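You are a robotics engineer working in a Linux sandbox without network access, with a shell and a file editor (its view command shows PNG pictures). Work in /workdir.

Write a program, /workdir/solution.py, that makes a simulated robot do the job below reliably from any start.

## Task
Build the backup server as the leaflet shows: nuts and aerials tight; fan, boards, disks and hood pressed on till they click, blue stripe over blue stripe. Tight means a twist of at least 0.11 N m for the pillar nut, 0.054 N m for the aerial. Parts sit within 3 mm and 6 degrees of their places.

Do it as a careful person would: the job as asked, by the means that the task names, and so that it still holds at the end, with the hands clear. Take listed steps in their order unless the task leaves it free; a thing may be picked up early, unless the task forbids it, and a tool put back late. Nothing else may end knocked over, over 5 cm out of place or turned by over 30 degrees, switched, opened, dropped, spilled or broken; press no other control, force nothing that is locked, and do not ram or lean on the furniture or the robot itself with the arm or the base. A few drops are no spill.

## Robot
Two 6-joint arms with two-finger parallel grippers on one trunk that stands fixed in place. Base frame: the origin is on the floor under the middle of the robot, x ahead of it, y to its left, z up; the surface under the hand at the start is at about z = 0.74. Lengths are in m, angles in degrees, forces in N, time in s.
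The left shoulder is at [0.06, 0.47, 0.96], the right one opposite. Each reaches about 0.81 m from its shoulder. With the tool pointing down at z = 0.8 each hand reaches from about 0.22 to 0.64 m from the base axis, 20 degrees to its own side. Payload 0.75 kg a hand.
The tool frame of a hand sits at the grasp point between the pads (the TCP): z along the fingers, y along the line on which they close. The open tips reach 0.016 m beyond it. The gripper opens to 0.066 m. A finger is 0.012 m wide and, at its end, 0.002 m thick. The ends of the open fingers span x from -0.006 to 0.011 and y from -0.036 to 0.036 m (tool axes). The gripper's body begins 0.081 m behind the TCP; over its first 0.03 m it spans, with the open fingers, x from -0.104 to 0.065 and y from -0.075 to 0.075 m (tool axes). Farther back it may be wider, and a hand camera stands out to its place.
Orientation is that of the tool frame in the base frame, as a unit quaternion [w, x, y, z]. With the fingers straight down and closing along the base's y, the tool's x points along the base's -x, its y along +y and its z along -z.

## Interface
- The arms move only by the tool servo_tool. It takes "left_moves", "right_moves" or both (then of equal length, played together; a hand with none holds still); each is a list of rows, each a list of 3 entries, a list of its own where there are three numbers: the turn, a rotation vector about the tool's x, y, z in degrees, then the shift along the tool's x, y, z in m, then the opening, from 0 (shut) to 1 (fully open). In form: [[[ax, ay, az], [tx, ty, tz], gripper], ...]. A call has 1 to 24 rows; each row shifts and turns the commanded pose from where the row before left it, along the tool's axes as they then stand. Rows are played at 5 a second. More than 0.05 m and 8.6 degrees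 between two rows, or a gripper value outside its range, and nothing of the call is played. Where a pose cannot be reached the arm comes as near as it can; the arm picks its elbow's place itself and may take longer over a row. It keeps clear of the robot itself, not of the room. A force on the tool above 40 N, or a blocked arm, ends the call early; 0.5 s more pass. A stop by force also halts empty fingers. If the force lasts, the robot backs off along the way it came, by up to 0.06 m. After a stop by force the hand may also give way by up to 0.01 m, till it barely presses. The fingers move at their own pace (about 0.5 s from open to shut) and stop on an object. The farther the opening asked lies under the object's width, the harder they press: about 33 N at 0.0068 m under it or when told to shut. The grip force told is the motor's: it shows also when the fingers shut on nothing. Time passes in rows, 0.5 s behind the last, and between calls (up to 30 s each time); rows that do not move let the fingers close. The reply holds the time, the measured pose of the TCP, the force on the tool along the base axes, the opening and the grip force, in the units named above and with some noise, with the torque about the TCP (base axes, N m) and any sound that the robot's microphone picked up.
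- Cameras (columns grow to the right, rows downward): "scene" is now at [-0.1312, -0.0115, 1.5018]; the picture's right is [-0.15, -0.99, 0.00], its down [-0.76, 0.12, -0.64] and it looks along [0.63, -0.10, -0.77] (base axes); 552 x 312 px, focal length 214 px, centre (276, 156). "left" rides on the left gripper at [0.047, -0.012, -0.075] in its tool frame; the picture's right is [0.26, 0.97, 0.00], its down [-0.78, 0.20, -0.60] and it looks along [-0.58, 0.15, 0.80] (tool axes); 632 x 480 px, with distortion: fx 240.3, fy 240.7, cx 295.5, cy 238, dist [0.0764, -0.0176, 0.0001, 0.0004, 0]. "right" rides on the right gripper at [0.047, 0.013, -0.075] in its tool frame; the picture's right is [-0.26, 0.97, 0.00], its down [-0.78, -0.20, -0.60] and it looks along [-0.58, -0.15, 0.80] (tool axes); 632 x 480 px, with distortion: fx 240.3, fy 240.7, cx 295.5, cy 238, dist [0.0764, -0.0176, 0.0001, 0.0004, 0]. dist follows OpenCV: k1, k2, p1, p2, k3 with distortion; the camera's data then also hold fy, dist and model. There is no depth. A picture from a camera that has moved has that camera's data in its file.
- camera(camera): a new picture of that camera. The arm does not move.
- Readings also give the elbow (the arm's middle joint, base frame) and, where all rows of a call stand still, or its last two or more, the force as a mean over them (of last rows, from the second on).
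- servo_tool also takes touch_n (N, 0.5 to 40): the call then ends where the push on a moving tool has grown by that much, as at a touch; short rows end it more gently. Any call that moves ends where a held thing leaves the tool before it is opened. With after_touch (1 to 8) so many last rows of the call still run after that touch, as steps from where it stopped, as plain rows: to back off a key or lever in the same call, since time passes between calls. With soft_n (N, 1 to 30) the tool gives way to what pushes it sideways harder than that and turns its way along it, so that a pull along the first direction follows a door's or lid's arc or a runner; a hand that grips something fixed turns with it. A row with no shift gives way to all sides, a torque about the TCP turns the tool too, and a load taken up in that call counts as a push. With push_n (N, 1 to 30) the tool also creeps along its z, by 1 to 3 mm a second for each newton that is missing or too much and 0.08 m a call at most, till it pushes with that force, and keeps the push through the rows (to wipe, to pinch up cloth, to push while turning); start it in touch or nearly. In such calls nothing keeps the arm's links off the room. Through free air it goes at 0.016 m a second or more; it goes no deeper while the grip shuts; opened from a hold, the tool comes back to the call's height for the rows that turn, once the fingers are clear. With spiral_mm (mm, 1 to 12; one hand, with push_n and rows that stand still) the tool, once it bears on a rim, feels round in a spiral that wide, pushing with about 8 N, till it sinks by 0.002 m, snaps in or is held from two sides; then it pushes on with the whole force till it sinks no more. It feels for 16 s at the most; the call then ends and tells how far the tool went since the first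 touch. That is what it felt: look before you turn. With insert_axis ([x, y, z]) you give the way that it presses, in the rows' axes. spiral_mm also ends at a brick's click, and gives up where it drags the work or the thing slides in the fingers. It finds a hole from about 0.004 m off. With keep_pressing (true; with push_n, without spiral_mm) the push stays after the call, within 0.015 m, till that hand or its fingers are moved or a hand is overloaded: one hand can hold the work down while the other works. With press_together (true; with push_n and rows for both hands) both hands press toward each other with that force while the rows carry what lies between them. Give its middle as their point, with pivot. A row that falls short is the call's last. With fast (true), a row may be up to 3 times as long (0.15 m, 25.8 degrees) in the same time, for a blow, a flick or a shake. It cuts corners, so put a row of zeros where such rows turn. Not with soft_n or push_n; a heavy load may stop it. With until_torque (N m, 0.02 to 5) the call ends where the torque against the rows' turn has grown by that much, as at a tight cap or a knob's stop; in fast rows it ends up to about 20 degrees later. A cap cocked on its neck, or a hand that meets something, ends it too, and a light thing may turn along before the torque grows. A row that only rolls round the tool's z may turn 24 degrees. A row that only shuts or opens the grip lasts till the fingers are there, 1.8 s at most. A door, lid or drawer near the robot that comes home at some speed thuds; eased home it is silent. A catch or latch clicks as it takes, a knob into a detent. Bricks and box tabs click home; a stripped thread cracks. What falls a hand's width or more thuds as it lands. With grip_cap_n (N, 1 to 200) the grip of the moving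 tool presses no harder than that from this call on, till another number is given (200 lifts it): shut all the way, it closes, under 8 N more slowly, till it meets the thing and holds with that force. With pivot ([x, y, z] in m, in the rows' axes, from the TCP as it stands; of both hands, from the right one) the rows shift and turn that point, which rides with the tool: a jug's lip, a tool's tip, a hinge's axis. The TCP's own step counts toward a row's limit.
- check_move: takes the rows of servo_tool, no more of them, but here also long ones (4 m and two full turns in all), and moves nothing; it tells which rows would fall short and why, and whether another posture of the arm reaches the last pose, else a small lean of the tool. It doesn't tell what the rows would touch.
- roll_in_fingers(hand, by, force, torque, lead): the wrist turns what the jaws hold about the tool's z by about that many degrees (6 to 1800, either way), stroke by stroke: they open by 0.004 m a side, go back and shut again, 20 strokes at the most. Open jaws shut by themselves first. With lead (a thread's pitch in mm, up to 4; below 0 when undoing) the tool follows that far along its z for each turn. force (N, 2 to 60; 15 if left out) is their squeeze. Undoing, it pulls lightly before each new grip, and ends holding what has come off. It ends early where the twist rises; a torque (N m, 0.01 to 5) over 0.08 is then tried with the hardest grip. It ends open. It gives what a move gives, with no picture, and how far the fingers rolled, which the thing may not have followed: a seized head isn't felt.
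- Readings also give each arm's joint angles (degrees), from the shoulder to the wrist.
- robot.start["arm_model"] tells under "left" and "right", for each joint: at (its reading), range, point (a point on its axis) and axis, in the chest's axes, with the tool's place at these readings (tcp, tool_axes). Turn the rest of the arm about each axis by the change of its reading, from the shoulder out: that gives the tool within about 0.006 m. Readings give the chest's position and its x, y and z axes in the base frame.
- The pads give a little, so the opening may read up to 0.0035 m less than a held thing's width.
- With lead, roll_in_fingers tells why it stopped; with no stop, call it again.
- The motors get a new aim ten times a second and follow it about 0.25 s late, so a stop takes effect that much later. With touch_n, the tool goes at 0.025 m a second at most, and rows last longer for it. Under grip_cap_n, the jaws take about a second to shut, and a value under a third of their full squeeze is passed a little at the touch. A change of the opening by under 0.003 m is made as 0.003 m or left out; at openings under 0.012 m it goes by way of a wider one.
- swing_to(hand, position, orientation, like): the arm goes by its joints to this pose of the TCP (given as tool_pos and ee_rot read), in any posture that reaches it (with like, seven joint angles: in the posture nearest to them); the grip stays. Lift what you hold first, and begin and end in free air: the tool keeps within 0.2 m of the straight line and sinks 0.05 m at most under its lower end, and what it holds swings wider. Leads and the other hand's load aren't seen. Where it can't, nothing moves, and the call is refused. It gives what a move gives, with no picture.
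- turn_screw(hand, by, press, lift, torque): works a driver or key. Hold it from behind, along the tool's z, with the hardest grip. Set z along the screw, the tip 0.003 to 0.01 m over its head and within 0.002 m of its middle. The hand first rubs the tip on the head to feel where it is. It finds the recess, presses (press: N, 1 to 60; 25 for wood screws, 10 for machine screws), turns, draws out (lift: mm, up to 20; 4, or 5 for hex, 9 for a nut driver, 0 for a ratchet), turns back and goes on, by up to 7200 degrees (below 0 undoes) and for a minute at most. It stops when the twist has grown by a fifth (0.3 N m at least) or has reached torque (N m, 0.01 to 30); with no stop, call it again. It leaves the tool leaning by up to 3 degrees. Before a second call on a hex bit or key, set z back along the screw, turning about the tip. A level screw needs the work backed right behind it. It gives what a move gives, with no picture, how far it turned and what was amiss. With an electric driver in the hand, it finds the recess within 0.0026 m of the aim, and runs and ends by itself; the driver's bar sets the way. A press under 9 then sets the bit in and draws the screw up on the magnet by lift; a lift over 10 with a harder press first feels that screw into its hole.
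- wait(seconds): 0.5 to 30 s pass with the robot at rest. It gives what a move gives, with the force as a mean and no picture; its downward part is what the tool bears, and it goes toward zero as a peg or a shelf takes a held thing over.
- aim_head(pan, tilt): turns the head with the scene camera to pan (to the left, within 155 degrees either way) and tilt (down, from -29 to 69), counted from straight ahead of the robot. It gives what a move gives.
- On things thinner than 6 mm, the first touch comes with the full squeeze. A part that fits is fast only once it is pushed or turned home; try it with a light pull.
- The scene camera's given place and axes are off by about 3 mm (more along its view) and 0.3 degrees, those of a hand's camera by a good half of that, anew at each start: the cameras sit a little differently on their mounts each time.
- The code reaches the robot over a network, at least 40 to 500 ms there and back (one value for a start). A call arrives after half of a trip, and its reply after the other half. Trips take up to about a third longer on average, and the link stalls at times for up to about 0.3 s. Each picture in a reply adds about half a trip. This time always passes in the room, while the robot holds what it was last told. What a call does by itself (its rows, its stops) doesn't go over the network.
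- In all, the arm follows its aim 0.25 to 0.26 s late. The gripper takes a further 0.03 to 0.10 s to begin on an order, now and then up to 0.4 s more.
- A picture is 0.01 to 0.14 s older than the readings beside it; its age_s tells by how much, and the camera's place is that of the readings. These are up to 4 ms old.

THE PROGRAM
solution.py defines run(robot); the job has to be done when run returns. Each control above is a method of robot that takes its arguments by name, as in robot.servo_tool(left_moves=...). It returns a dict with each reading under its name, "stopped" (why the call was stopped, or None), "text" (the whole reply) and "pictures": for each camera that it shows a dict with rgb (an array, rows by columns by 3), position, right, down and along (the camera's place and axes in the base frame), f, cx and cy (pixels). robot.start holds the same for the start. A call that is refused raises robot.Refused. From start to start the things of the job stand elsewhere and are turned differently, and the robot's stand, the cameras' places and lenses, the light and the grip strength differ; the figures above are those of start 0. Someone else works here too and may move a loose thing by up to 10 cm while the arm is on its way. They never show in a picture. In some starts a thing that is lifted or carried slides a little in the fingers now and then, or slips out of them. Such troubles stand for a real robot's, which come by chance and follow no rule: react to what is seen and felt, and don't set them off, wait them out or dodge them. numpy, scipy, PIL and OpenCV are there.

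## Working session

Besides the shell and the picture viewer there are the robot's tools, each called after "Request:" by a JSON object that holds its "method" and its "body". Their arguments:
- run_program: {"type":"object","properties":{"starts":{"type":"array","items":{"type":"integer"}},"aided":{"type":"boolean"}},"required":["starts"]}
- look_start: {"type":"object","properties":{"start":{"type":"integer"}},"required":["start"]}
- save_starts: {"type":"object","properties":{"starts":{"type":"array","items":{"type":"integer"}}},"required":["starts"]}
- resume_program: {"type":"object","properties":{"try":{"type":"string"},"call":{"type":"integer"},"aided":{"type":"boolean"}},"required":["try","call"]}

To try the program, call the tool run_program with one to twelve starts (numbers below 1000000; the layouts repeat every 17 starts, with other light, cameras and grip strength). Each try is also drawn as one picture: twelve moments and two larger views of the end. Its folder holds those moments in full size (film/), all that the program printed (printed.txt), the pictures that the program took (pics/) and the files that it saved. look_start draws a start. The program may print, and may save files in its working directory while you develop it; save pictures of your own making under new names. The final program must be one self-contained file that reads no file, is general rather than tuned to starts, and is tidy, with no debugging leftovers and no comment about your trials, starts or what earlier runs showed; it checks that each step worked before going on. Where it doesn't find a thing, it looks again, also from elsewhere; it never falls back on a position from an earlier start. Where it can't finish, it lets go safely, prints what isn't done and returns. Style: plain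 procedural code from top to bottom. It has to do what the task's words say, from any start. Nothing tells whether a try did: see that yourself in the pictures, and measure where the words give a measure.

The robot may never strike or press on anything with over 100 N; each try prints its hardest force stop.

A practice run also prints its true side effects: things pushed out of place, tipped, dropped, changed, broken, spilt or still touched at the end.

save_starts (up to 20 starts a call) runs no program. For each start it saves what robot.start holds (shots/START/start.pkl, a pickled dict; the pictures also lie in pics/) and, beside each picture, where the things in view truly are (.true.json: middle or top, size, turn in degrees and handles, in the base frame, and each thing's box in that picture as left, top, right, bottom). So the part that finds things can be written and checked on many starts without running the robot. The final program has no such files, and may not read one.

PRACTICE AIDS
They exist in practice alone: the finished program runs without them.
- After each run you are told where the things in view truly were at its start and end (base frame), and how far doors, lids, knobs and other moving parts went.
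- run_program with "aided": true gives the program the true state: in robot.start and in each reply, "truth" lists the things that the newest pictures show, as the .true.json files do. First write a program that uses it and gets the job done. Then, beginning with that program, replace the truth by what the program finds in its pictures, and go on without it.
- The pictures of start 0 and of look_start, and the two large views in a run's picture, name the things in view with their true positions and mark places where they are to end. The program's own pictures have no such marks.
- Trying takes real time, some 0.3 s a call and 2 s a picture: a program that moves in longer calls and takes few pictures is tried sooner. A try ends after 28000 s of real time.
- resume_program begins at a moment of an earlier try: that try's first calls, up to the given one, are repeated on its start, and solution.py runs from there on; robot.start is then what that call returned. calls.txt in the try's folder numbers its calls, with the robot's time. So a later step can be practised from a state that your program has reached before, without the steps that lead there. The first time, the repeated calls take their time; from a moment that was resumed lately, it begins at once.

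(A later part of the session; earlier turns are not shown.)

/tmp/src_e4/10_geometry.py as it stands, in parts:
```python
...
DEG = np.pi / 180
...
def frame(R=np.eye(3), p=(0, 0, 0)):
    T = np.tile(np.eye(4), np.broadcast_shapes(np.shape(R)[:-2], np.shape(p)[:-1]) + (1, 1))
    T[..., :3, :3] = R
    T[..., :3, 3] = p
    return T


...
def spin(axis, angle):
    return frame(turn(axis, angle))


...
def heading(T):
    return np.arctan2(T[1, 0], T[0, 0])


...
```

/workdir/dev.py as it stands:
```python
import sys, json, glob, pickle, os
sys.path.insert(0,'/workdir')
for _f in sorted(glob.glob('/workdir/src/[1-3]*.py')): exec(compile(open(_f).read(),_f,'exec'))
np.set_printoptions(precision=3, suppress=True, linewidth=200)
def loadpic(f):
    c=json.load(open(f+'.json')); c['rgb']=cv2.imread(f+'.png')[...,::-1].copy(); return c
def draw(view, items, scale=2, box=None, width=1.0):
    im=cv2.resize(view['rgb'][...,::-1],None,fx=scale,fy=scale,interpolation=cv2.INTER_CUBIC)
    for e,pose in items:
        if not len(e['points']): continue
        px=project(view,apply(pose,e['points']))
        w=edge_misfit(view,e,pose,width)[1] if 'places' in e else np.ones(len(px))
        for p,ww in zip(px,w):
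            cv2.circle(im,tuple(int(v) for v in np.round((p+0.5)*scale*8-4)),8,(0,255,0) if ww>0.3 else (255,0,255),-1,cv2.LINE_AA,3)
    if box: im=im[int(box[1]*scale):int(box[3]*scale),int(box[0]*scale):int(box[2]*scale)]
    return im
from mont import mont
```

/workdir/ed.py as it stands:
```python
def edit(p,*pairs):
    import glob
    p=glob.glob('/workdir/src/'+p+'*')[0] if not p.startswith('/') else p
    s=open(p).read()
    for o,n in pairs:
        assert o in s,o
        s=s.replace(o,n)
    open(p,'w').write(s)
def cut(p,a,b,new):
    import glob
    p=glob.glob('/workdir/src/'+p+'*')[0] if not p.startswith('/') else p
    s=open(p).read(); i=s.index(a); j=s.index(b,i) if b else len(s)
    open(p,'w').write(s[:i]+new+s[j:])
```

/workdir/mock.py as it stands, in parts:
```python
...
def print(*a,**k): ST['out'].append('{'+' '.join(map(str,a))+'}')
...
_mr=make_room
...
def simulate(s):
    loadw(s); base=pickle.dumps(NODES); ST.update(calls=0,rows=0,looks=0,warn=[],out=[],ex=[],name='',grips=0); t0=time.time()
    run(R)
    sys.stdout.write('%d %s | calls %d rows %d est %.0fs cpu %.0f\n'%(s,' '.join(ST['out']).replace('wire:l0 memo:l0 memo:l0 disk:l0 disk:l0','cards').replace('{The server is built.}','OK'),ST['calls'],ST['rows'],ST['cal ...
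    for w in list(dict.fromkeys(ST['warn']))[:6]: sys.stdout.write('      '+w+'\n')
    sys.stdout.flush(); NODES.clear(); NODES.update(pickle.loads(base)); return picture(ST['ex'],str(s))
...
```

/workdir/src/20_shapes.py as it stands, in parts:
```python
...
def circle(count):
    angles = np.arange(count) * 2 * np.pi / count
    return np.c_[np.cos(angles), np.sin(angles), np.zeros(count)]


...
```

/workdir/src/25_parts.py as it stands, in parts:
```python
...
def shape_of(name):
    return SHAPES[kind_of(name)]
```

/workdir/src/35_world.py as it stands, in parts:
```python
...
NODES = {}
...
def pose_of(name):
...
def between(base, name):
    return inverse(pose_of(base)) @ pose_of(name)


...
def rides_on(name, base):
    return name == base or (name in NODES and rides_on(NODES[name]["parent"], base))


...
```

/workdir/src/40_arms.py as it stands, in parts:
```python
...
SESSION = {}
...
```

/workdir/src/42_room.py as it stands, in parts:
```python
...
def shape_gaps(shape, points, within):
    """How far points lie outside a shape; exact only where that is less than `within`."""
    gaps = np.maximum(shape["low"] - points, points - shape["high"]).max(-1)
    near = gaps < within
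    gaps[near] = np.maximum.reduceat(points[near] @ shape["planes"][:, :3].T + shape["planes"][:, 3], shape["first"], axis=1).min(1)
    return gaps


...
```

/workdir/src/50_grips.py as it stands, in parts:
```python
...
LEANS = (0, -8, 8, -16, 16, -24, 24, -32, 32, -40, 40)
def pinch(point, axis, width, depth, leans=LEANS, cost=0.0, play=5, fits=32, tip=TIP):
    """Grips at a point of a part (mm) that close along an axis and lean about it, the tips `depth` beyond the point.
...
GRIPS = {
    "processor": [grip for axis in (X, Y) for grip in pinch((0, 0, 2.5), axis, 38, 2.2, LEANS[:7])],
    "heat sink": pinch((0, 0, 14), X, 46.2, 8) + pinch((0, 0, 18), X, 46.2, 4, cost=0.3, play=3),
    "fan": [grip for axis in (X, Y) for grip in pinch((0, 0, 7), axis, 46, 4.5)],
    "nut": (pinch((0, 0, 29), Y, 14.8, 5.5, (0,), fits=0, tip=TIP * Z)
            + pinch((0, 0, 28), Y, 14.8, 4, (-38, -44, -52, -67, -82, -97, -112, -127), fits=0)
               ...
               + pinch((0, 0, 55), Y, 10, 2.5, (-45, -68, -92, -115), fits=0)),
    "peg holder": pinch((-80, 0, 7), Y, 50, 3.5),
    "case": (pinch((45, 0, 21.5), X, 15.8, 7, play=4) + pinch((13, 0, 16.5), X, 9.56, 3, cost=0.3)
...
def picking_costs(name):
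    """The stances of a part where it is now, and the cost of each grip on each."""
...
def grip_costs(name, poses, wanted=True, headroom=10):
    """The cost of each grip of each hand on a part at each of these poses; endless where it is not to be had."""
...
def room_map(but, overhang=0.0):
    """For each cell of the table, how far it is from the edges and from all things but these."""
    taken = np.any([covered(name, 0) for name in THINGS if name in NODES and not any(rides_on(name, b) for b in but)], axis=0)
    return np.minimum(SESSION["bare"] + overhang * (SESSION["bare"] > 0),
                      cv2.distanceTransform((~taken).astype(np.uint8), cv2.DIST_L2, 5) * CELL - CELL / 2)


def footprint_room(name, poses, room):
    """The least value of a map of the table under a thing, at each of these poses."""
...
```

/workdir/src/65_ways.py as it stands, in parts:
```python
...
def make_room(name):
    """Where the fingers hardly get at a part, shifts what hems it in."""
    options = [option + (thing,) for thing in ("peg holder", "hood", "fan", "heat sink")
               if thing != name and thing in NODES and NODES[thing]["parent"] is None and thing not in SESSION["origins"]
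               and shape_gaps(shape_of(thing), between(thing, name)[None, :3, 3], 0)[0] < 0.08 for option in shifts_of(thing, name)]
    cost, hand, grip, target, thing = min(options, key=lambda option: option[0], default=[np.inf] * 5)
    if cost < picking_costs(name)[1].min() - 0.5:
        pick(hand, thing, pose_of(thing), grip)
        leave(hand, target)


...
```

```bash
cd /workdir && cat src/25_parts.py src/40_arms.py src/42_room.py
```

```text
# ---------------------------------------------------------------- the parts, in mm, from the middle of their underside

SIDES = (-1, 1)


def case_solids():
    solids = block(0, 0, 98.5, 73.5, 2.3, 8.7, "black") + fence(0, 0, 94.6, 69.6, 2.2, 8.7, 21.3, "black")
    solids += block(0, 0, 92.4, 67.4, 8, 12.3, "board", 0) + block(0, -73.5, 30, 0.2, 5, 8.5, "blue")
    solids += block(-33, 0, 22.15, 22.15, 12.3, 16.9, "black") + block(-33, 0, 15.15, 15.15, 16.8, 17, "gold")
    for i in SIDES:
        for j in SIDES:
            solids += block(-33 + i * 20.9, j * 16.2, 1.25, 6, 17, 19.9, "black", 0)
            solids += block(-33 + i * 16.2, j * 20.9, 6, 1.25, 17, 19.9, "black", 0)
        solids += rod(-33, i * 44, 4.3, 12.3, 21.6, "brass", 0) + rod(-33, i * 44, 1.6, 21.6, 32.6, "steel")
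    solids += fence(-68.1, -55, 17.85, 4.85, 2.55, 12.3, 19.5, "blue")
    for memory, disk in ((-79, 45), (13, 77)):
        solids += fence(memory, 0, 4.8, 37.7, 2.5, 12.3, 19.5, "white") + fence(disk, 0, 7.85, 53.2, 2.5, 12.3, 29.5, "black")
    return solids


def hood_solids():
    solids = block(0, 0, 98.5, 73.5, 0, 86, "hood") + block(0, 0, 39.15, 7.1, 86, 103.4, "grey")
    for i in SIDES:
        solids += rod(i * 75, 52, 5, 86, 88.9, "brass", 0.4) + rod(i * 75, 52, 2.7, 88.9, 94.9, "brass")
    for x in np.linspace(-81.8, -16.75, 16):
        solids += block(x, -38.5, 1.05, 20.85, 86, 86.05, "grey", 0.25)
    return solids


def sink_solids():
    solids = block(0, 0, 23.2, 23.8, 0, 22, "fins")
    for x in np.linspace(-22.3, 22.3, 13):
        solids += block(x, 0, 0.9, 23.8, 22, 22.3, "steel", 0.15)
    for j in SIDES:
        solids += block(0, j * 24.7, 23, 0.8, 22.3, 25.9, "steel") + block(0, j * 37.6, 7.65, 14, 0, 4, "steel")
        solids += rod(0, j * 44, 2.85, 4, 4.05, "grey")
    return solids


def card_holder_solids():
    solids = block(0, 0, 45, 132.5, 0, 14, "wood") + fence(0, -112.6, 20, 6.6, 4, 14, 20.6, "wood")
    for i in SIDES:
        solids += fence(i * 22.2, -49.2, 6.6, 40.15, 4, 14, 20.6, "wood") + fence(i * 22.2, 68.3, 9.5, 55.1, 4, 14, 27.3, "wood")
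    return solids


def peg_holder_solids():
    return (block(0, 0, 115, 25, 0, 14, "wood") + block(-87, 0, 12, 12, 14, 22, "wood", 0)
            + [s for x in (-39.5, 5.5, 50.5, 95.5) for s in rod(x, 0, 1.7, 14, 22, "wood", 0)])


def memory_solids():
    return block(0, 0, 0.85, 35, 0, 30, "green") + [s for y in (-25.7, -8.57, 8.57, 25.7)
                                                    for s in block(0, y, 2.1, 6.45, 7.2, 26.9, "chip")]


SHAPES = {kind: make_shape(solids) for kind, solids in {
    "case": case_solids(),
    "shaded case": (block(0, 0, 98.5, 73.5, 2.3, 8.7, "dark") + block(0, 0, 94.6, 69.6, 8.7, 21.3, "dark")
                    + block(0, -73.5, 30, 0.2, 5, 8.5, "blue")),
    "hood": hood_solids(),
    "heat sink": sink_solids(),
    "card holder": card_holder_solids(),
    "peg holder": peg_holder_solids(),
    "memory": memory_solids(),
    "processor": block(0, 0, 19, 19, 0.4, 1, "board") + block(0, 0, 16, 16, 1, 4.7, "lid"),
    "fan": block(0, 0, 23, 23, 0, 12, "grey") + rod(0, 0, 20.9, 12, 12.05, "red", 0.5),
    "nut": rod(0, 0, 4.5, 0.2, 22.5, "brass") + rod(0, 0, 7.4, 22.5, 33.6, "brass"),
    "wireless card": block(0, 0, 15, 0.8, 0, 32, "azure") + block(0, 0, 11.2, 1.8, 7, 28.5, "steel"),
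    "disk": block(0, 0, 5, 50, 0, 70, "steel") + block(0, 0, 5.05, 40.5, 52.7, 64.1, "red", 0.5),
    "aerial": rod(0, 0, 6.8, 0, 20.5, "black") + rod(0, 0, 6.25, 20.5, 84.3, "black", taper=0.63),
}.items()}


def at(x, y, z):
    return shift(x * MM, y * MM, z * MM)


# Where the holders keep their parts, and where the leaflet puts each part: (on what, where).
STORES = {
    "processor": ("peg holder", at(-87.3, 0, 21.2)),
    "aerial 1": ("peg holder", at(50.5, 0, 14)),
    "aerial 2": ("peg holder", at(95.5, 0, 14)),
    "wireless card": ("card holder", at(0, -112.5, 13.6)),
    "memory 1": ("card holder", at(-22.2, -49.1, 13.6)),
    "memory 2": ("card holder", at(22.2, -49.1, 13.6)),
    "disk 1": ("card holder", at(-22.2, 68.5, 13.4)),
    "disk 2": ("card holder", at(22.2, 68.5, 13.4)),
}
SEATS = {
    "processor": ("case", at(-33, 0, 17)),
    "heat sink": ("case", at(-33, 0, 22)),
    "nut 1": ("case", at(-33, -44, 26)),
    "nut 2": ("case", at(-33, 44, 26)),
    "fan": ("heat sink", at(0, 0, 22.3)),
    "wireless card": ("case", at(-68.05, -55, 12.4)),
    "memory 1": ("case", at(-79, 0, 12.4)),
    "memory 2": ("case", at(13, 0, 12.4)),
    "disk 1": ("case", at(45, 0, 12.4)),
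    "disk 2": ("case", at(77, 0, 12.4)),
    "hood": ("case", at(0, 0, 8.7)),
    "aerial 1": ("hood", at(-75, 52, 88.9)),
    "aerial 2": ("hood", at(75, 52, 88.9)),
}
RODS = ("nut", "aerial")
EDGE_ON = ("wireless card", "memory", "disk", "case")
HOLDERS = ("card holder", "peg holder")
LARGE = ("case", "hood") + HOLDERS
THINGS = ("case",) + HOLDERS + tuple(SEATS)


def kind_of(name):
    return name.rstrip(" 12")


def shape_of(name):
    return SHAPES[kind_of(name)]


# ---------------------------------------------------------------- moving the arms

# The joints sag under gravity and have a dead band, so each aim is set beyond its goal by both.
SAG = np.array([[0, 0, 0], [-2.5, -2.1, -0.55], [0, -2.0, -0.5], [0, 0, -2.6], [0, 0, -2.6], [0, 0, 0]]) * DEG
DEAD_BAND = np.array([0.32, 0.15, 0.35, 0.1, 0.07, 0.26]) * DEG
BAND_PER_SAG = np.array([0, 0.55, 0, 0, 0, 0])
FULL_WIDTH = 0.066
LEVERS = np.array([1, 1, 1, 0.05, 0.05, 0.05])

ARMS = {}
SESSION = {}


class Trouble(Exception):
    """A step did not go as it should."""


class OutOfReach(Trouble):
    """A step cannot be done where things now stand."""


def lose(name):
    """Breaks off the step, so that this thing and what it stands on are looked for before the next try."""
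    SESSION["astray"] |= {name, root_of(name) if name in NODES else name}
    raise Trouble("the " + name + " is not where it was")


def listen(reply):
    SESSION["heard"] += "".join(line for line in reply.get("text", "").splitlines() if "heard" in line)
    return reply


def take_readings(reply):
    for hand in HANDS:
        joints = np.delete(reply[hand + "_joint angles"], 2) * DEG * JOINT_SIGNS[hand]
        slope = jacobian(hand, joints)[:3] * 0.035 * DEG
        gap = reply[hand + "_tool_pos"] - tool_pose(hand, joints)[:3, 3]
        joints += slope.T @ np.linalg.solve(slope @ slope.T + (0.08 * MM) ** 2 * np.eye(3), gap) * 0.035 * DEG
        ARMS[hand].update(joints=joints, width=reply[hand + "_width"], squeeze=reply[hand + "_grasp_force"],
                          force=np.array(reply[hand + "_wrist_force"]), torque=np.array(reply[hand + "_wrist_torque"]))
        stand_at(hand, joints)
    return listen(reply)


def sag(hand, joints):
    frames = joint_frames(hand, joints)
    elbow, wrist, tcp = frames[2][:3, 3], frames[3][:3, 3], apply(frames[5], HAND_LENGTH * Z)
    links = np.array([elbow - SHOULDERS[hand], wrist - elbow, tcp - wrist])
    axes = np.array([T[:3, :3] @ axis for T, axis in zip(frames, JOINT_AXES)])
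    return (SAG * (axes @ np.cross(links, -Z).T)).sum(1)


def yielding(hand, joints, wrench):
    """How far the aims must lie beyond the joints for the tool to exert this force and torque."""
    return jacobian(hand, joints).T @ wrench / STIFFNESS


def on_part(hand, joints, force):
    """The wrench at the TCP that puts this force on the middle of the held part."""
    held = held_by(hand)
    lever = tool_pose(hand, joints)[:3, :3] @ NODES[held]["pose"][:3, 3] if held else np.zeros(3)
    return np.r_[force, np.cross(lever, force)]


def lead(hand, joints, ways):
    """How far each aim must lie beyond its joint to move it this way (-1 or 1), or to leave it at rest (0)."""
    droop = sag(hand, joints) + yielding(hand, joints, on_part(hand, joints, ARMS[hand]["load"] * Z))
    low, high = ARMS[hand]["slack"] + ARMS[hand]["drift"] + droop + np.outer((-1, 1), DEAD_BAND + BAND_PER_SAG * np.abs(droop))
    return (high + low) / 2 + ways * np.maximum(high - low, 0) / 2


def check_hold(hand, stopped):
    name = held_by(hand)
    if name and ("left the tool" in (stopped or "") or ARMS[hand]["width"] < 0.2 * ARMS[hand]["grip"]["width"]):
        ARMS[hand]["load"] = 0.0
        pose = pose_of(name)
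        del NODES[name]
        if name == "case":
            note(name, None, flat(pose[0, 3], pose[1, 3], heading(pose)), creep(8, 4))
        lose(name)


def play(hand, rows, aim):
    """Plays rows that end at these joint aims. Gives the reason if the hand was stopped on the way."""
    stopped = None
    while rows and not stopped:
        stopped = take_readings(SESSION["robot"].servo_tool(**{hand + "_moves": rows[:24]}))["stopped"]
        rows = rows[24:]
    ARMS[hand]["aim"] = aim
    if stopped:
        hold_still(hand)
    check_hold(hand, stopped)
    return stopped


def opening_rows(hand, width):
    """The row that brings the fingers to this width while the hand stands still."""
    if width is None:
        return []
    ARMS[hand]["opening"] = float(np.clip(width / FULL_WIDTH, 0, 1))
    return [[[0, 0, 0], [0, 0, 0], ARMS[hand]["opening"]]]


def set_width(hand, width):
    play(hand, opening_rows(hand, width) * 2, ARMS[hand]["aim"])


def send(hand, aims):
    """Leads the hand through these joint aims."""
    rows = []
    for last, aim in zip([ARMS[hand]["aim"]] + aims, aims):
        whole = to_twist(inverse(tool_pose(hand, last)) @ tool_pose(hand, aim))
        count = 1 + int(max(norm(whole[:3]) / 0.045, norm(whole[3:]) / (8 * DEG), np.abs(aim - last).max() / (9 * DEG)))
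        poses = [tool_pose(hand, joints) for joints in np.linspace(last, aim, count + 1)]
        steps = [to_twist(inverse(a) @ b) for a, b in zip(poses, poses[1:])]
        rows += [[(step[3:] / DEG).tolist(), step[:3].tolist(), ARMS[hand]["opening"]] for step in steps]
    return play(hand, rows, aims[-1])


def roll(hand, angle, width=None):
    """Turns the last joint alone to this angle, after bringing the fingers to this width."""
    aim, rows = ARMS[hand]["aim"], opening_rows(hand, width)
    count = 1 + int(abs(angle - aim[5]) / (23 * DEG))
    rows += [[[0, 0, (angle - aim[5]) / count / DEG], [0, 0, 0], ARMS[hand]["opening"]]] * count
    return play(hand, rows, np.r_[aim[:5], angle])


def ways_between(hand, start, goal):
    return np.sign(goal - start) * (np.abs(goal - start) * norm(jacobian(hand, start).T * LEVERS) > 0.2 * MM)


def aims_between(hand, start, goal, rows):
    """Aims that ease the joints from one posture to another, and rest there for a row."""
    ways = ways_between(hand, start, goal)
    shares = (1 - np.cos(np.linspace(0.5 if rows > 3 else 1.5, np.pi, rows + 1)[1:])) / 2
    return [joints + lead(hand, joints, ways) for joints in start + np.outer(np.r_[shares, 1], goal - start)]


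def glide(hand, goal, rows, push=0.0):
    """Moves straight to these joint readings, at the end pushing down with this force if something is in the way."""
    aims = aims_between(hand, ARMS[hand]["joints"], goal, rows)
    if push:
        aims[-1:] = [aims[-1] + yielding(hand, goal, on_part(hand, goal, -push * Z)) * share for share in (0.4, 0.8, 1, 1)]
    return send(hand, aims)


def relax(hand):
    glide(hand, ARMS[hand]["joints"], 1)


def move(hand, stops, pace=0.03, free=True):
    """Moves by way of these joint readings, with this many metres to a row. In free air it learns from its misses."""
    arm, aims = ARMS[hand], []
    for start, goal in zip([arm["joints"]] + stops, stops):
        way = max(norm(jacobian(hand, (start + goal) / 2)[:3] @ (goal - start)), np.abs(goal - start).max() * 0.3)
        arm["drift"] *= 0.85 * np.exp(-way / 0.1)
        aims += aims_between(hand, start, goal, 2 + int(way / pace))
    if send(hand, aims):
        raise Trouble("the " + hand + " hand met something")
    if free:
        ways, short = ways_between(hand, start, goal), np.clip(goal - arm["joints"], -0.6 * DEG, 0.6 * DEG)
        arm["slack"] += np.where([ways < 0, ways > 0], 0.12 * short, 0.04 * short * np.abs(ways))
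        arm["drift"] += 0.4 * short * np.abs(ways)


def settle(hand, goal, tolerance=0.8 * MM, free=True):
    """Brings the joint readings to the goal."""
    for allowed in tolerance * np.linspace(1, 2, 7):
        if norm(jacobian(hand, goal) @ (goal - ARMS[hand]["joints"]) * LEVERS) > allowed:
            move(hand, [goal], 6 * MM, free)


def aim_anew(hand, aim):
    """Sets the joints' aims outright: the sum of many rows strays from them, and a stop loses track of them."""
    pose = tool_pose(hand, aim)
    x, y, z, w = Rotation.from_matrix(pose[:3, :3]).as_quat()
    like = np.insert(aim * JOINT_SIGNS[hand] / DEG, 2, 0)
    try:
        take_readings(SESSION["robot"].swing_to(hand=hand, position=pose[:3, 3].tolist(), orientation=[w, x, y, z], like=like.tolist()))
    except SESSION["robot"].Refused:
        pass
    ARMS[hand]["aim"] = aim


def hold_still(hand):
    aim_anew(hand, ARMS[hand]["joints"] + lead(hand, ARMS[hand]["joints"], 0))


def wake_arms(robot):
    SESSION.update(robot=robot, heard="", astray=set(), dim=set(), origins={}, misses=[])
    note_hands()
    for hand in HANDS:
        ARMS[hand] = dict(opening=1.0, load=0.0, slack=np.zeros((2, 6)), drift=np.zeros(6))
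    take_readings(robot.start)
    for hand in HANDS:
        hold_still(hand)


# ---------------------------------------------------------------- room to move

DECK_FRONT, DECK_TOP = 0.185, 0.836
TIP = np.array([3.3, 0, 16.66]) * MM


def finger_balls():
    """Points on a finger with its pad in y = 0, each with the margin that it is to keep."""
    shares = np.array([0, 0.04, 0.09, 0.15, 0.22, 0.3, 0.4, 0.52, 0.65, 0.8, 1])[:, None]
    edges = (((8.6, 0), (25.5, 1)), ((-1.9, 0), (-24, 5)), ((8.6, 2), (21, 30)), ((-1.9, 2), (-22, 30)), ((3.3, 2), (0, 30)),
             ((3.3, 0), (0, 0)))
    balls = [np.array([*tip, 16.7, 0]) + shares * (np.array([*root, -45, 2]) - [*tip, 16.7, 0]) for tip, root in edges]
    return np.vstack(balls + [(x, y, z, 7) for x in (-22, 0, 24) for y in (8, 24) for z in (-51, -64, -77)]) * MM


def body_balls():
    """The rail of the fingers, the camera before it, the block behind it, and the wrist."""
    rail = [(x, y, -95, 16) for x in (-14, 0, 14) for y in np.linspace(-64, 64, 9)]
    camera = [(x, y, -84, 13) for x in (38, 54) for y in (-13, 13)]
    block = [(x, y, z, 16) for x in (-93, -74, -55) for y in (-15, 0, 15) for z in (-95, -114)]
    return np.array(rail + camera + block + [(0, 0, -130, 40), (0, 0, -165, 48), (0, 0, -200, 55)], float) * MM


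FINGER_BALLS, BODY_BALLS = finger_balls(), body_balls()


def hand_balls(width):
    return np.vstack([(FINGER_BALLS + (0, width / 2, 0, 0)) * (1, side, 1, 1) for side in SIDES] + [BODY_BALLS])


def balls_of(name):
    """Points all over a thing, in its own frame."""
    shape = shape_of(name)
    if "balls" not in shape:
        points = np.vstack([shape["points"]] + [solid_corners(solid) for solid in shape["solids"]])
        pitch = norm(shape["high"] - shape["low"]) / 22
        points = points[np.unique(np.round(points / pitch), axis=0, return_index=True)[1]]
        shape["balls"] = np.c_[points, np.zeros(len(points))]
    return shape["balls"]


def moved_balls(pose, balls):
    return np.c_[apply(pose, balls[:, :3]), balls[:, 3]]


def shape_gaps(shape, points, within):
    """How far points lie outside a shape; exact only where that is less than `within`."""
    gaps = np.maximum(shape["low"] - points, points - shape["high"]).max(-1)
    near = gaps < within
    gaps[near] = np.maximum.reduceat(points[near] @ shape["planes"][:, :3].T + shape["planes"][:, 3], shape["first"], axis=1).min(1)
    return gaps


def clearance(poses, balls, but=(), table=True, enough=0.03):
    """For each pose, the least gap between these balls and the room, leaving out some things and what rides on them."""
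    points = np.einsum("...ij,bj->...bi", poses[..., :3, :3], balls[:, :3]) + poses[..., None, :3, 3]
    x, z = points[..., 0], points[..., 2]
    gaps = np.minimum(np.maximum(x - DECK_FRONT, z - DECK_TOP), 0.8 * (SESSION.get("far", 1) - x) + 0.55 * (z - TABLE_Z))
    gaps = np.minimum(gaps, z - TABLE_Z) if table else gaps
    for name in THINGS:
        if name in NODES and not any(rides_on(name, other) for other in but):
            gaps = np.minimum(gaps, shape_gaps(shape_of(name), apply(inverse(pose_of(name)), points), enough + balls[:, 3]))
    return np.minimum((gaps - balls[:, 3]).min(-1), enough)


def moving_balls(hand):
    """The hand as it is now, with what it holds."""
    held = held_by(hand)
    return np.vstack([hand_balls(ARMS[hand]["width"])] + ([moved_balls(NODES[held]["pose"], balls_of(held))] if held else []))


def true_poses(hand, readings):
    return np.array([tool_pose(hand, joints + NODES[hand]["offsets"]) for joints in readings]) @ NODES[hand]["pose"]


def raised(hand, joints, height):
    """The posture in which the hand is this much higher, drawn back toward its shoulder as far as its reach demands."""
    pose = tool_pose(hand, joints)
    back = unit((SHOULDERS[hand] - pose[:3, 3]) * (1, 1, 0))
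    options = joints_for(hand, frame(p=height * Z + np.outer(np.arange(0, 0.15, 0.005), back)) @ pose)
    options[:, 5] = joints[5] + wrap(options[:, 5] - joints[5])
    return np.clip(options[np.minimum(joint_room(options), 0).argmax()], JOINT_LOW, JOINT_HIGH)


def path_clearance(hand, stops):
    readings = [joints for a, b in zip(stops, stops[1:]) for joints in np.linspace(a, b, 3 + int(np.abs(b - a).max() / (2.5 * DEG)))]
    return clearance(true_poses(hand, readings), moving_balls(hand), [hand]).min()


def travel(hand, goal):
    """Up, across and down to these joint readings, clear of all that is known; a load is carried no higher than needed."""
    start, balls = ARMS[hand]["joints"], moving_balls(hand)
    ends = true_poses(hand, [start, goal])
    lows = [(apply(pose, balls[:, :3])[:, 2] - balls[:, 3]).min() - TABLE_Z for pose in ends]
    paths = [[start, goal]] if norm(ends[0, :3, 3] - ends[1, :3, 3]) < 0.06 and np.abs(goal - start).max() < 0.5 else []
    paths += [[start] + [raised(hand, end, height - low) for end, low in zip((start, goal), lows) if low < height - 0.01] + [goal]
              for height in ((0.06, 0.09) if held_by(hand) else ()) + (0.13, 0.17, 0.21, 0.25)]
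    wanted = min(0.8 * clearance(ends, balls, [hand]).min() - 1 * MM, 0.02)
    rooms = [min(path_clearance(hand, path), wanted) for path in paths]
    if max(rooms) < min(wanted, 0):
        raise OutOfReach("there is no free way for the " + hand + " hand")
    move(hand, paths[int(np.argmax(rooms))][1:])
    aim_anew(hand, ARMS[hand]["aim"])


def rise(hand, height):
    move(hand, [raised(hand, ARMS[hand]["joints"], height)], 6 * MM)


def park(hand):
    goal = joints_for(hand, frame(DOWN, (0.28, SHOULDERS[hand][1], 1.04)))
    if np.abs(goal - ARMS[hand]["joints"]).max() > 8 * DEG:
        travel(hand, goal)
```

```bash
cd /workdir && cat > t12.py <<'E'
import sys; sys.argv=['x']
exec(open('mock.py').read().split("if __name__")[0])
import builtins
def shifts_dbg(neighbour,name):
    here=pose_of(neighbour)
    targets = (frame(p=0.03 * circle(12))[:, None] @ here @ spin(Z, np.array([-10, 0, 10]) * DEG)).reshape(-1, 4, 4)
    room=room_map([neighbour])
    builtins.print(neighbour,'here',here[:3,3].round(3),heading(here)/DEG,'room',footprint_room(neighbour,here[None],room), (footprint_room(neighbour,targets,room)*1000).round(0).reshape(12,3).T)
    c=grip_costs(neighbour,here[None]); builtins.print('grip',c.min(), np.isfinite(c).sum())
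_s=shifts_of
def shifts_of(n,m):
    shifts_dbg(n,m); r=_s(n,m); builtins.print([round(o[0],2) for o in r]); return r
def make_room(n):
    builtins.print(n,pose_of(n)[:3,3],[(t,shape_gaps(shape_of(t), between(t, n)[None, :3, 3], 0)[0].round(3)) for t in ("peg holder","hood","fan","heat sink")], SESSION['origins'].keys())
    _mr(n); raise SystemExit
simulate(10)
E
python3 t12.py; python3 - <<'E'
import cv2
E
ls /tmp/plan10.png
```

```text
nut 1 [ 0.204 -0.224  0.744] [('peg holder', np.float64(0.029)), ('hood', np.float64(0.129)), ('fan', np.float64(0.327)), ('heat sink', np.float64(0.14))] dict_keys(['fan', 'case', 'processor', 'heat sink'])
peg holder here [ 0.248 -0.158  0.74 ] -80.37575202714753 room [0.003] [[-2. -2. -2. -2. -2. -2. -2. -2. -2. -2. -2. -2.]
 [-2. -2. -2.  7. -2. -2. -2. -2. -2. -2.  2. -2.]
 [-2. -2.  2. 12.  0. -2. -2. -2. -2.  4. 13.  5.]]
grip inf 0
[np.float64(inf), np.float64(inf), np.float64(inf)]
/tmp/plan10.png
```

View /tmp/plan10.png

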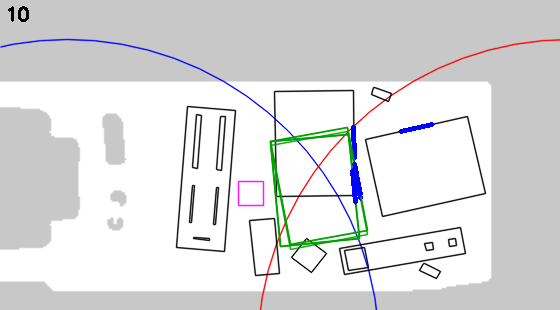

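```bash
cd /workdir && cat src/55_case.py && cat > t12.py <<'E'
import sys; sys.argv=['x']
exec(open('mock.py').read().split("if __name__")[0])
import builtins
P=builtins.print
def make_room(n):
    if picking_costs(n)[1].min()<2: return
    P(n,pose_of(n)[:3,3],picking_costs(n)[1].min())
    for gone in (['aerial 1'],['aerial 2'],['aerial 1','aerial 2'],['hood'],['hood','aerial 1','aerial 2']):
        keep={g:NODES.pop(g) for g in gone}
        c=picking_costs(n)[1]; s,h,g=np.unravel_index(c.argmin(),c.shape); G=GRIPS['nut'][g]
        P(gone,c.min().round(2),h,G['lean'],G['width'],G['opening']); NODES.update(keep)
    here=pose_of('peg holder'); room=room_map(['peg holder'])
    for r in (0.02,0.035):
      for k,d in enumerate(circle(12)):
        for a in (-20,-10,0,10,20):
            T=frame(p=r*d)@here@spin(Z,a*DEG); fr=footprint_room('peg holder',T[None],room)[0]
            if fr>0.003:
                NODES['peg holder']['pose']=T; P(r,k*30,a,round(fr*1000),picking_costs(n)[1].min().round(2)); NODES['peg holder']['pose']=here
    GRIPS['peg holder']=[g for ax in (X,Y) for g in pinch((-87,0,19),ax,24,2,play=4)]
    P(grip_costs('peg holder',here[None]).min(2))
    raise SystemExit
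simulate(10)
E
python3 t12.py; cat allmock.sh; cat /tmp/mock*.txt 2>/dev/null | head -40
```

```text
# ---------------------------------------------------------------- planning where the case is worked on

# What it costs to change the grip on a part by setting it down, and to slide the case once more.
HOP_TOLLS = {"aerial": 2.5, "hood": 30, "wireless card": 30, "memory": 30, "disk": 30}
SLIDE_TOLL = 0.8


def in_case(name):
    """A part's seat in the case's frame."""
    return np.eye(4) if name == "case" else in_case(SEATS[name][0]) @ SEATS[name][1]


def reach_costs(poses, hand, tools):
    """For each pose of the case, how hard it is for a hand to reach the best of these poses over it."""
    wrists = [poses[:, :3, :3] @ apply(tool, -HAND_LENGTH * Z) + poses[:, :3, 3] for tool in tools]
    spare = 0.588 - norm(np.array(wrists) - SHOULDERS[hand]).min(0)
    return np.where(spare > -0.017, 0.5 * np.maximum(1 - spare / 0.025, 0) ** 2 + np.maximum(-spare, 0) / 0.002, 30)


def work_costs(poses, names):
    """For each pose of the case, how hard it is to fit these parts there, going by the arms' reach."""
    total = np.zeros(len(poses))
    for name in names:
        kind = kind_of(name)
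        grips, seats = GRIPS[kind], above(in_case(name), HEADROOM.get(kind, 10) * MM) @ seat_turns(name)[::2 if kind in RODS else 1]
        now, toll = picking_costs(name)[1].min(0), HOP_TOLLS.get(kind, 1.2)
        now = np.minimum(now, np.minimum(toll + now.min(1, keepdims=True), toll + 1.3))
        total += np.min([now[h, i:i + 2].min() + 2 * np.sin(grips[i]["lean"] * DEG) ** 2 + reach_costs(poses, hand, seats @ grips[i]["pose"])
                         for i in range(0, len(grips), 2) if grips[i]["fits"] for h, hand in enumerate(HANDS)], axis=0)
        if kind == "aerial":
            total += np.min([reach_costs(poses, hand, seats[:1] @ grips[0]["pose"]) for hand in HANDS], axis=0)
    return total


def movable_parts():
    """The small parts that lie loose on the table and are not hard to pick up."""
    return [name for name in SEATS if name not in LARGE and NODES[name]["parent"] is None and picking_costs(name)[1].min() < 1.5]


def plan_case_path(names, stay_toll=-SLIDE_TOLL):
    """The poses through which to slide the case to the best place for fitting these parts."""
    start, first, loose = pose_of("case"), (36, 28, 0), movable_parts()
    grid = np.stack(np.meshgrid(start[0, 3] + np.arange(-36, 17) * 0.008, start[1, 3] + np.arange(-28, 29) * 0.008,
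                                heading(start) + np.arange(72) * 5 * DEG, indexing="ij"), -1)
    poses = frame(turn(Z, grid[..., 2]), np.concatenate([grid[..., :2], np.full_like(grid[..., 2:], TABLE_Z)], -1))
    gaps = footprint_room("case", poses, room_map(["case"] + loose + list(HANDS), 0.012))
    tolls = np.where(gaps >= np.clip(gaps[first], 0.001, 0.006), 0.03 + 0.2 * np.maximum(1 - gaps / 0.016, 0) ** 2, np.inf)
    tolls[[0, -1]] = tolls[:, [0, -1]] = np.inf
    in_way, free = np.zeros(tolls.shape), np.isfinite(tolls)
    for name in loose:
        in_way[free] += footprint_room("case", poses[free], np.where(covered(name, 0.016), 0.0, 1.0)) == 0
    tolls += 0.02 * in_way
    spent, before = np.full(tolls.shape, np.inf), None
    spent[first] = 0
    moves = [(axis, way) for axis in range(3) for way in SIDES]
    while not np.array_equal(spent, before):
        before = spent
        for axis, way in moves:
            spent = np.minimum(spent, np.roll(spent, way, axis) + tolls * (1.5 if axis == 2 else 1))
    open_nodes = np.argwhere(np.isfinite(spent))
    index = tuple(open_nodes.T)
    scores = spent[index] + 0.7 * in_way[index] + 10 * np.minimum(tolls[index], 0.25) + work_costs(poses[index], names)
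    scores += np.where(spent[index] == 0, stay_toll, max(stay_toll, 0) * (spent[index] < 0.1))
    path = [open_nodes[scores.argmin()]]
    while spent[tuple(path[0])] > 0:
        around = [(path[0] + way * np.eye(3, dtype=int)[axis]) % spent.shape for axis, way in moves]
        path.insert(0, min(around, key=lambda node: spent[tuple(node)]))
    path = grid[tuple(np.array(path).T)]
    path[:, 2] = np.unwrap(path[:, 2])
    for _ in range(6):
        path[1:-1] = (path[:-2] + 2 * path[1:-1] + path[2:]) / 4
    return np.array([flat(*node) for node in path])


def room_beside(path):
    """For each cell of the table, how far it is from the way of the case."""
    swept = np.any([covered("case", 0, pose) for pose in path], axis=0)
    return cv2.distanceTransform((~swept).astype(np.uint8), cv2.DIST_L2, 5) * CELL


def fitting_costs_at(case, name):
    """The costs of fitting a part once the case stands at this pose."""
    here, NODES["case"]["pose"] = NODES["case"]["pose"], case
    costs = fitting_costs(name)
    NODES["case"]["pose"] = here
    return costs


def case_grip_costs(path):
    """The cost of each grip of each hand on the case along this path; endless where a fitted part is in the way."""
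    grips, closed = GRIPS["case"], in_place("hood")
    free = [(grip["pads"][2, 3] > 0.1) == closed
            and clearance(pose_of("case") @ grip["pose"], hand_balls(grip["opening"]), table=False) > -1.5 * MM for grip in grips]
    costs = grip_costs("case", path, free) + [np.sin(grip["lean"] * DEG) ** 2 for grip in grips]
    return costs + np.array([[np.inf if held_by(hand) else 0] for hand in HANDS])
nut 1 [ 0.204 -0.224  0.744] inf
['aerial 1'] 2.0 1 -37 0.009000000000000001 0.025
['aerial 2'] 2.53 1 25 0.033600000000000005 0.0436
['aerial 1', 'aerial 2'] 1.44 1 0 0.033600000000000005 0.041600000000000005
['hood'] inf 0 0 0.0148 0.024800000000000003
['hood', 'aerial 1', 'aerial 2'] 1.44 1 0 0.033600000000000005 0.041600000000000005
0.02 0 10 5 inf
0.02 30 10 4 2.15
0.02 60 10 9 1.7
0.02 90 0 5 inf
0.02 90 10 12 inf
0.02 120 10 3 inf
0.02 300 0 7 1.83
0.02 300 10 11 1.23
0.02 300 20 5 1.6
0.02 330 10 9 2.19
0.035 90 0 5 inf
0.035 90 10 12 inf
0.035 300 10 13 1.03
[[0.005 0.   ]]
export OMP_NUM_THREADS=1 OPENBLAS_NUM_THREADS=1
(python3 mock.py 23 0 1 2 3 4 5 7 8 > /tmp/a.txt 2>&1 &  python3 mock.py 9 10 11 12 13 14 15 16 > /tmp/b.txt 2>&1; wait; cat /tmp/a.txt /tmp/b.txt); python3 -c "
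from mont import mont
mont([f'/tmp/plan{s}.png' for s in (0,1,2,3,4,5,23,7,8,9,10,11,12,13,14,15,16)],'v/a.png',4,0.9)"
nohup: failed to run command './allmock.sh': Permission denied
```

```bash
cd /workdir && cat > /tmp/e.py <<'E'
from ed import *
edit('50',('"peg holder": pinch((-80, 0, 7), Y, 50, 3.5),','"peg holder": pinch((-87, 0, 19), Y, 24, 2.5, LEANS[:5], play=4),'))
edit('65',('''    targets = (frame(p=0.03 * circle(12))[:, None] @ here @ spin(Z, np.array([-10, 0, 10]) * DEG)).reshape(-1, 4, 4)
''','''    shifts = frame(p=np.vstack([0.02 * circle(12), 0.035 * circle(12)]))
    targets = (shifts[:, None] @ here @ spin(Z, np.array([-10, 0, 10]) * DEG)).reshape(-1, 4, 4)
'''),('if thing != name and thing in NODES and NODES[thing]["parent"] is None and thing not in SESSION["origins"]','if thing in NODES and NODES[thing]["parent"] is None and not rides_on(name, thing) and thing not in SESSION["origins"]'))
E
PYTHONPATH=. python3 /tmp/e.py; grep -n "def rides_on" -A4 src/*.py; python3 mock.py 10; cat src/45_looking.py
```

```text
src/35_world.py:113:def rides_on(name, base):
src/35_world.py-114-    return name == base or (name in NODES and rides_on(NODES[name]["parent"], base))
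src/35_world.py-115-
src/35_world.py-116-
src/35_world.py-117-def root_of(name):
10 fan:l8 v case:l-24@45 ->0.36,-0.00,10 proc:r0 heat:l0 ROOMinf peg :r16 >1.0 nut :r-67 v nut :r0 nut :r-52 v nut :r0 fan:l0 wire:l-8 memo:l0 memo:l0 disk:l0 disk:l-8 hood:r0 aeri:r0 aeri:r-20 aeri:l0 OK | calls 771 rows 4019 est 1421s cpu 46
      gap -5.7 nut 1 make_room/pick/pick
      gap -5.7 nut 1 make_room/make_room/leave/let_go/set_width
      gap -5.0 nut 1 make_room/leave/rise


# ---------------------------------------------------------------- looking

def take_view(hand):
    view = make_view(listen(SESSION["robot"].camera(camera=hand))["pictures"][hand])
    view.update(hand=hand, width=ARMS[hand]["width"], joints=joints_for(hand, view["told"] @ inverse(MOUNTS[hand])))
    ARMS[hand]["joints"] = view["joints"]
    stand_at(hand, view["joints"])
    return view


def recall(view):
    """Puts the hand, in thought, where it was when it took this view."""
    stand_at(view["hand"], view["joints"])
    return view


def back_to_now():
    for hand in HANDS:
        stand_at(hand, ARMS[hand]["joints"])


def fingers_of(hand, width):
    return [(FINGERS[side], pose_of(hand) @ shift(y=side * width / 2)) for side in SIDES]


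def bodies_before(hand, but=None):
    """All known things, the gap before the table, and the other hand if it is at work, with their poses."""
    worker = other(hand)
    return ([(shape_of(name), pose_of(name)) for name in THINGS if name in NODES and name != but]
            + [(FLOOR, shift(SESSION.get("near", 0.18), 0, TABLE_Z))]
            + (fingers_of(worker, ARMS[worker]["width"]) + [(HAND_BODY, pose_of(worker))] if held_by(worker) else []))


def bodies_in(view, but=None):
    """The hand's own fingers and all that is before them, with their poses in the camera's frame."""
    eye = inverse(pose_of(view["hand"] + " camera"))
    return [(shape, eye @ pose) for shape, pose in fingers_of(view["hand"], view["width"]) + bodies_before(view["hand"], but)]


def take_in(view, name, fit, floor):
    """Lets the filter learn from a fit, but never more than `floor` allows."""
    soften = np.linalg.inv(np.eye(6) + fit["told"] @ floor)
    learn(view["hand"] + " camera", name, soften @ fit["told"], soften @ (fit["told"] + fit["trust"]) @ fit["twist"])


def finger_edges(view, pose):
    """Points on those outlines of the two fingers that stand dark against what lies behind them."""
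    tip, heel = np.array([8.54, 0.05, 16.66]), np.array([-1.85, 0.05, 16.66])
    lines = ((tip, heel, np.linspace(0.25, 0.75, 5)), (heel, np.array([-23.14, 5.72, -45]), np.linspace(0.04, 0.85, 30)),
             (tip, np.array([19.95, 30.21, -45]), np.linspace(0.04, 0.45, 30)))
    points = np.vstack([a + np.outer(shares, b - a) for a, b, shares in lines]) * MM + Y * view["width"] / 2
    steps = np.vstack([np.tile(unit(b - a), (len(shares), 1)) for a, b, shares in lines]) * MM
    points, steps, inside = (np.vstack([v * (1, side, 1) for side in SIDES]) for v in (points, steps, 0 * points + points.mean(0)))
    edges = dict(points=points, steps=steps, signed=np.ones(len(points), bool))
    pixels, normals = edge_pixels(view, edges, pose)
    outward = np.sign(((pixels - project(view, apply(pose, inside))) * normals).sum(1))
    return dict(edges, change=np.outer(outward, (150.0, 150, 150)))


def look_at_fingers(view):
    """The empty fingers tell how the camera sits on its mount."""
    hand = view["hand"]
    pose, doubt = between(hand + " camera", hand), doubt_between(hand + " camera", hand)
    edges, trust = finger_edges(view, pose), np.linalg.inv(doubt)
    twist, told, share = settle_twist(view, edges, pose, likely_twists(view, edges, pose, doubt, 1)[0], trust, 3)
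    if share > 0.5:
        take_in(view, hand, dict(twist=twist, told=told, trust=trust), spread(0.3, 0.3))


def calibrate(views):
    """Looks at each hand's fingers before the brightest background that its views offer."""
    for hand in HANDS:
        own = [view for view in views if view["hand"] == hand]
        merged = dict(own[-1], image=np.max([view["image"] for view in own], axis=0))
        merged.pop("slopes", None)
        look_at_fingers(recall(merged))


def fit_thing(view, name, extra=0):
    camera = view["hand"] + " camera"
    doubt = doubt_between(camera, name) + spread(0.05, 0.05) + extra
    shaded = name == "case" and holder_of("hood") and norm(between("case", "hood")[:2, 3]) < 0.05
    shape = SHAPES["shaded case"] if shaded else shape_of(name)
    return fit_shape(view, shape, between(camera, name), doubt, bodies_in(view, name), pose_of(camera)[2, :3])


def notice(view, name, shifted=np.zeros((6, 6)), mover=None):
    """Looks for a thing where it should be, or within the doubt `shifted` by which it or `mover` may have gone.

    True if it is there, False if not, None if this view cannot tell.
    """
    fit = fit_thing(view, name, shifted)
    if fit is None:
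        return None
    if fit["share"] < (0.42 if shifted.any() else 0.22 if root_of(name) in SESSION["dim"] else 0.33) or fit["surprise"] > 6:
        return False
    shape = shape_of(name)
    loosen(mover or name, shifted)
    take_in(view, name, fit, spread_about(frame(p=fit["edges"]["points"].mean(0)), 0.12, 0.012 / norm(shape["high"] - shape["low"])))
    return True


def face_of(name):
    """What shows of a thing: of the closed case, that is the hood."""
    return "hood" if name == "case" and in_place("hood") else name


def creep(shifts, turns):
    """The doubt that comes of a thing sliding on the table."""
    return spread((shifts, shifts, 0.1), (0.1, 0.1, turns))


def slip(hand, shifts, turns):
    """The doubt that comes of the held part sliding between the pads."""
    return spread_about(ARMS[hand]["grip"]["pads"], (shifts, 0.03, shifts), (0.1, turns, 0.1))


def shown(view, name):
    """How large a thing stands in a view, counting only what is not hidden."""
    eye, shape = inverse(pose_of(recall(view)["hand"] + " camera")), shape_of(name)
    probes = np.array([(x, y, 0.8) for x in np.linspace(0, 1, 4) for y in np.linspace(0, 1, 4)])
    points = apply(eye @ pose_of(name), shape["low"] + (shape["high"] - shape["low"]) * probes)
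    clear = in_picture(view, project(view, points)) & (points[:, 2] > 0.02)
    others = bodies_in(view, name)[:len(FINGERS) if name in HOLDERS else None]
    clear &= cast(points / points[:, 2:], others, eye[:3, 2])[0] > points[:, 2]
    return clear.mean() ** 2 * max(-unit(points.mean(0)) @ eye[:3, 2], 0) / norm(points.mean(0))


def make_sure(view, name):
    """Learns from a view where a thing is, and what it rides on. Breaks off if they are gone."""
    root = root_of(name)
    seen = [notice(view, face_of(root))]
    if seen == [False]:
        seen = [any(notice(view, face_of(root), creep(*far), root) for far in ((3, 2), (8, 4)))]
    if face_of(name) != face_of(root) and (seen != [False] or kind_of(name) not in EDGE_ON):
        seen.append(notice(view, face_of(name)))
    if False in seen and True not in seen:
        lose(root)


def look(hand, *names):
    """Takes a picture and learns from it where the held part and these things are."""
    view, held = take_view(hand), held_by(hand)
    if held is None:
        look_at_fingers(view)
    elif kind_of(held) not in EDGE_ON:
        loosen(held, slip(hand, 0.25, 0.25))
        if notice(view, held) is False:
            notice(view, held, slip(hand, 4, 9))
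    for name in names:
        make_sure(view, name)
    return view


def look_round(view, but=None):
    """Checks that the other things in plain view are still in their places."""
    for name in THINGS:
        if name in NODES and NODES[name]["parent"] is None and name not in SESSION["dim"] | {but}:
            if shown(view, face_of(name)) > 3:
                make_sure(view, name)
```

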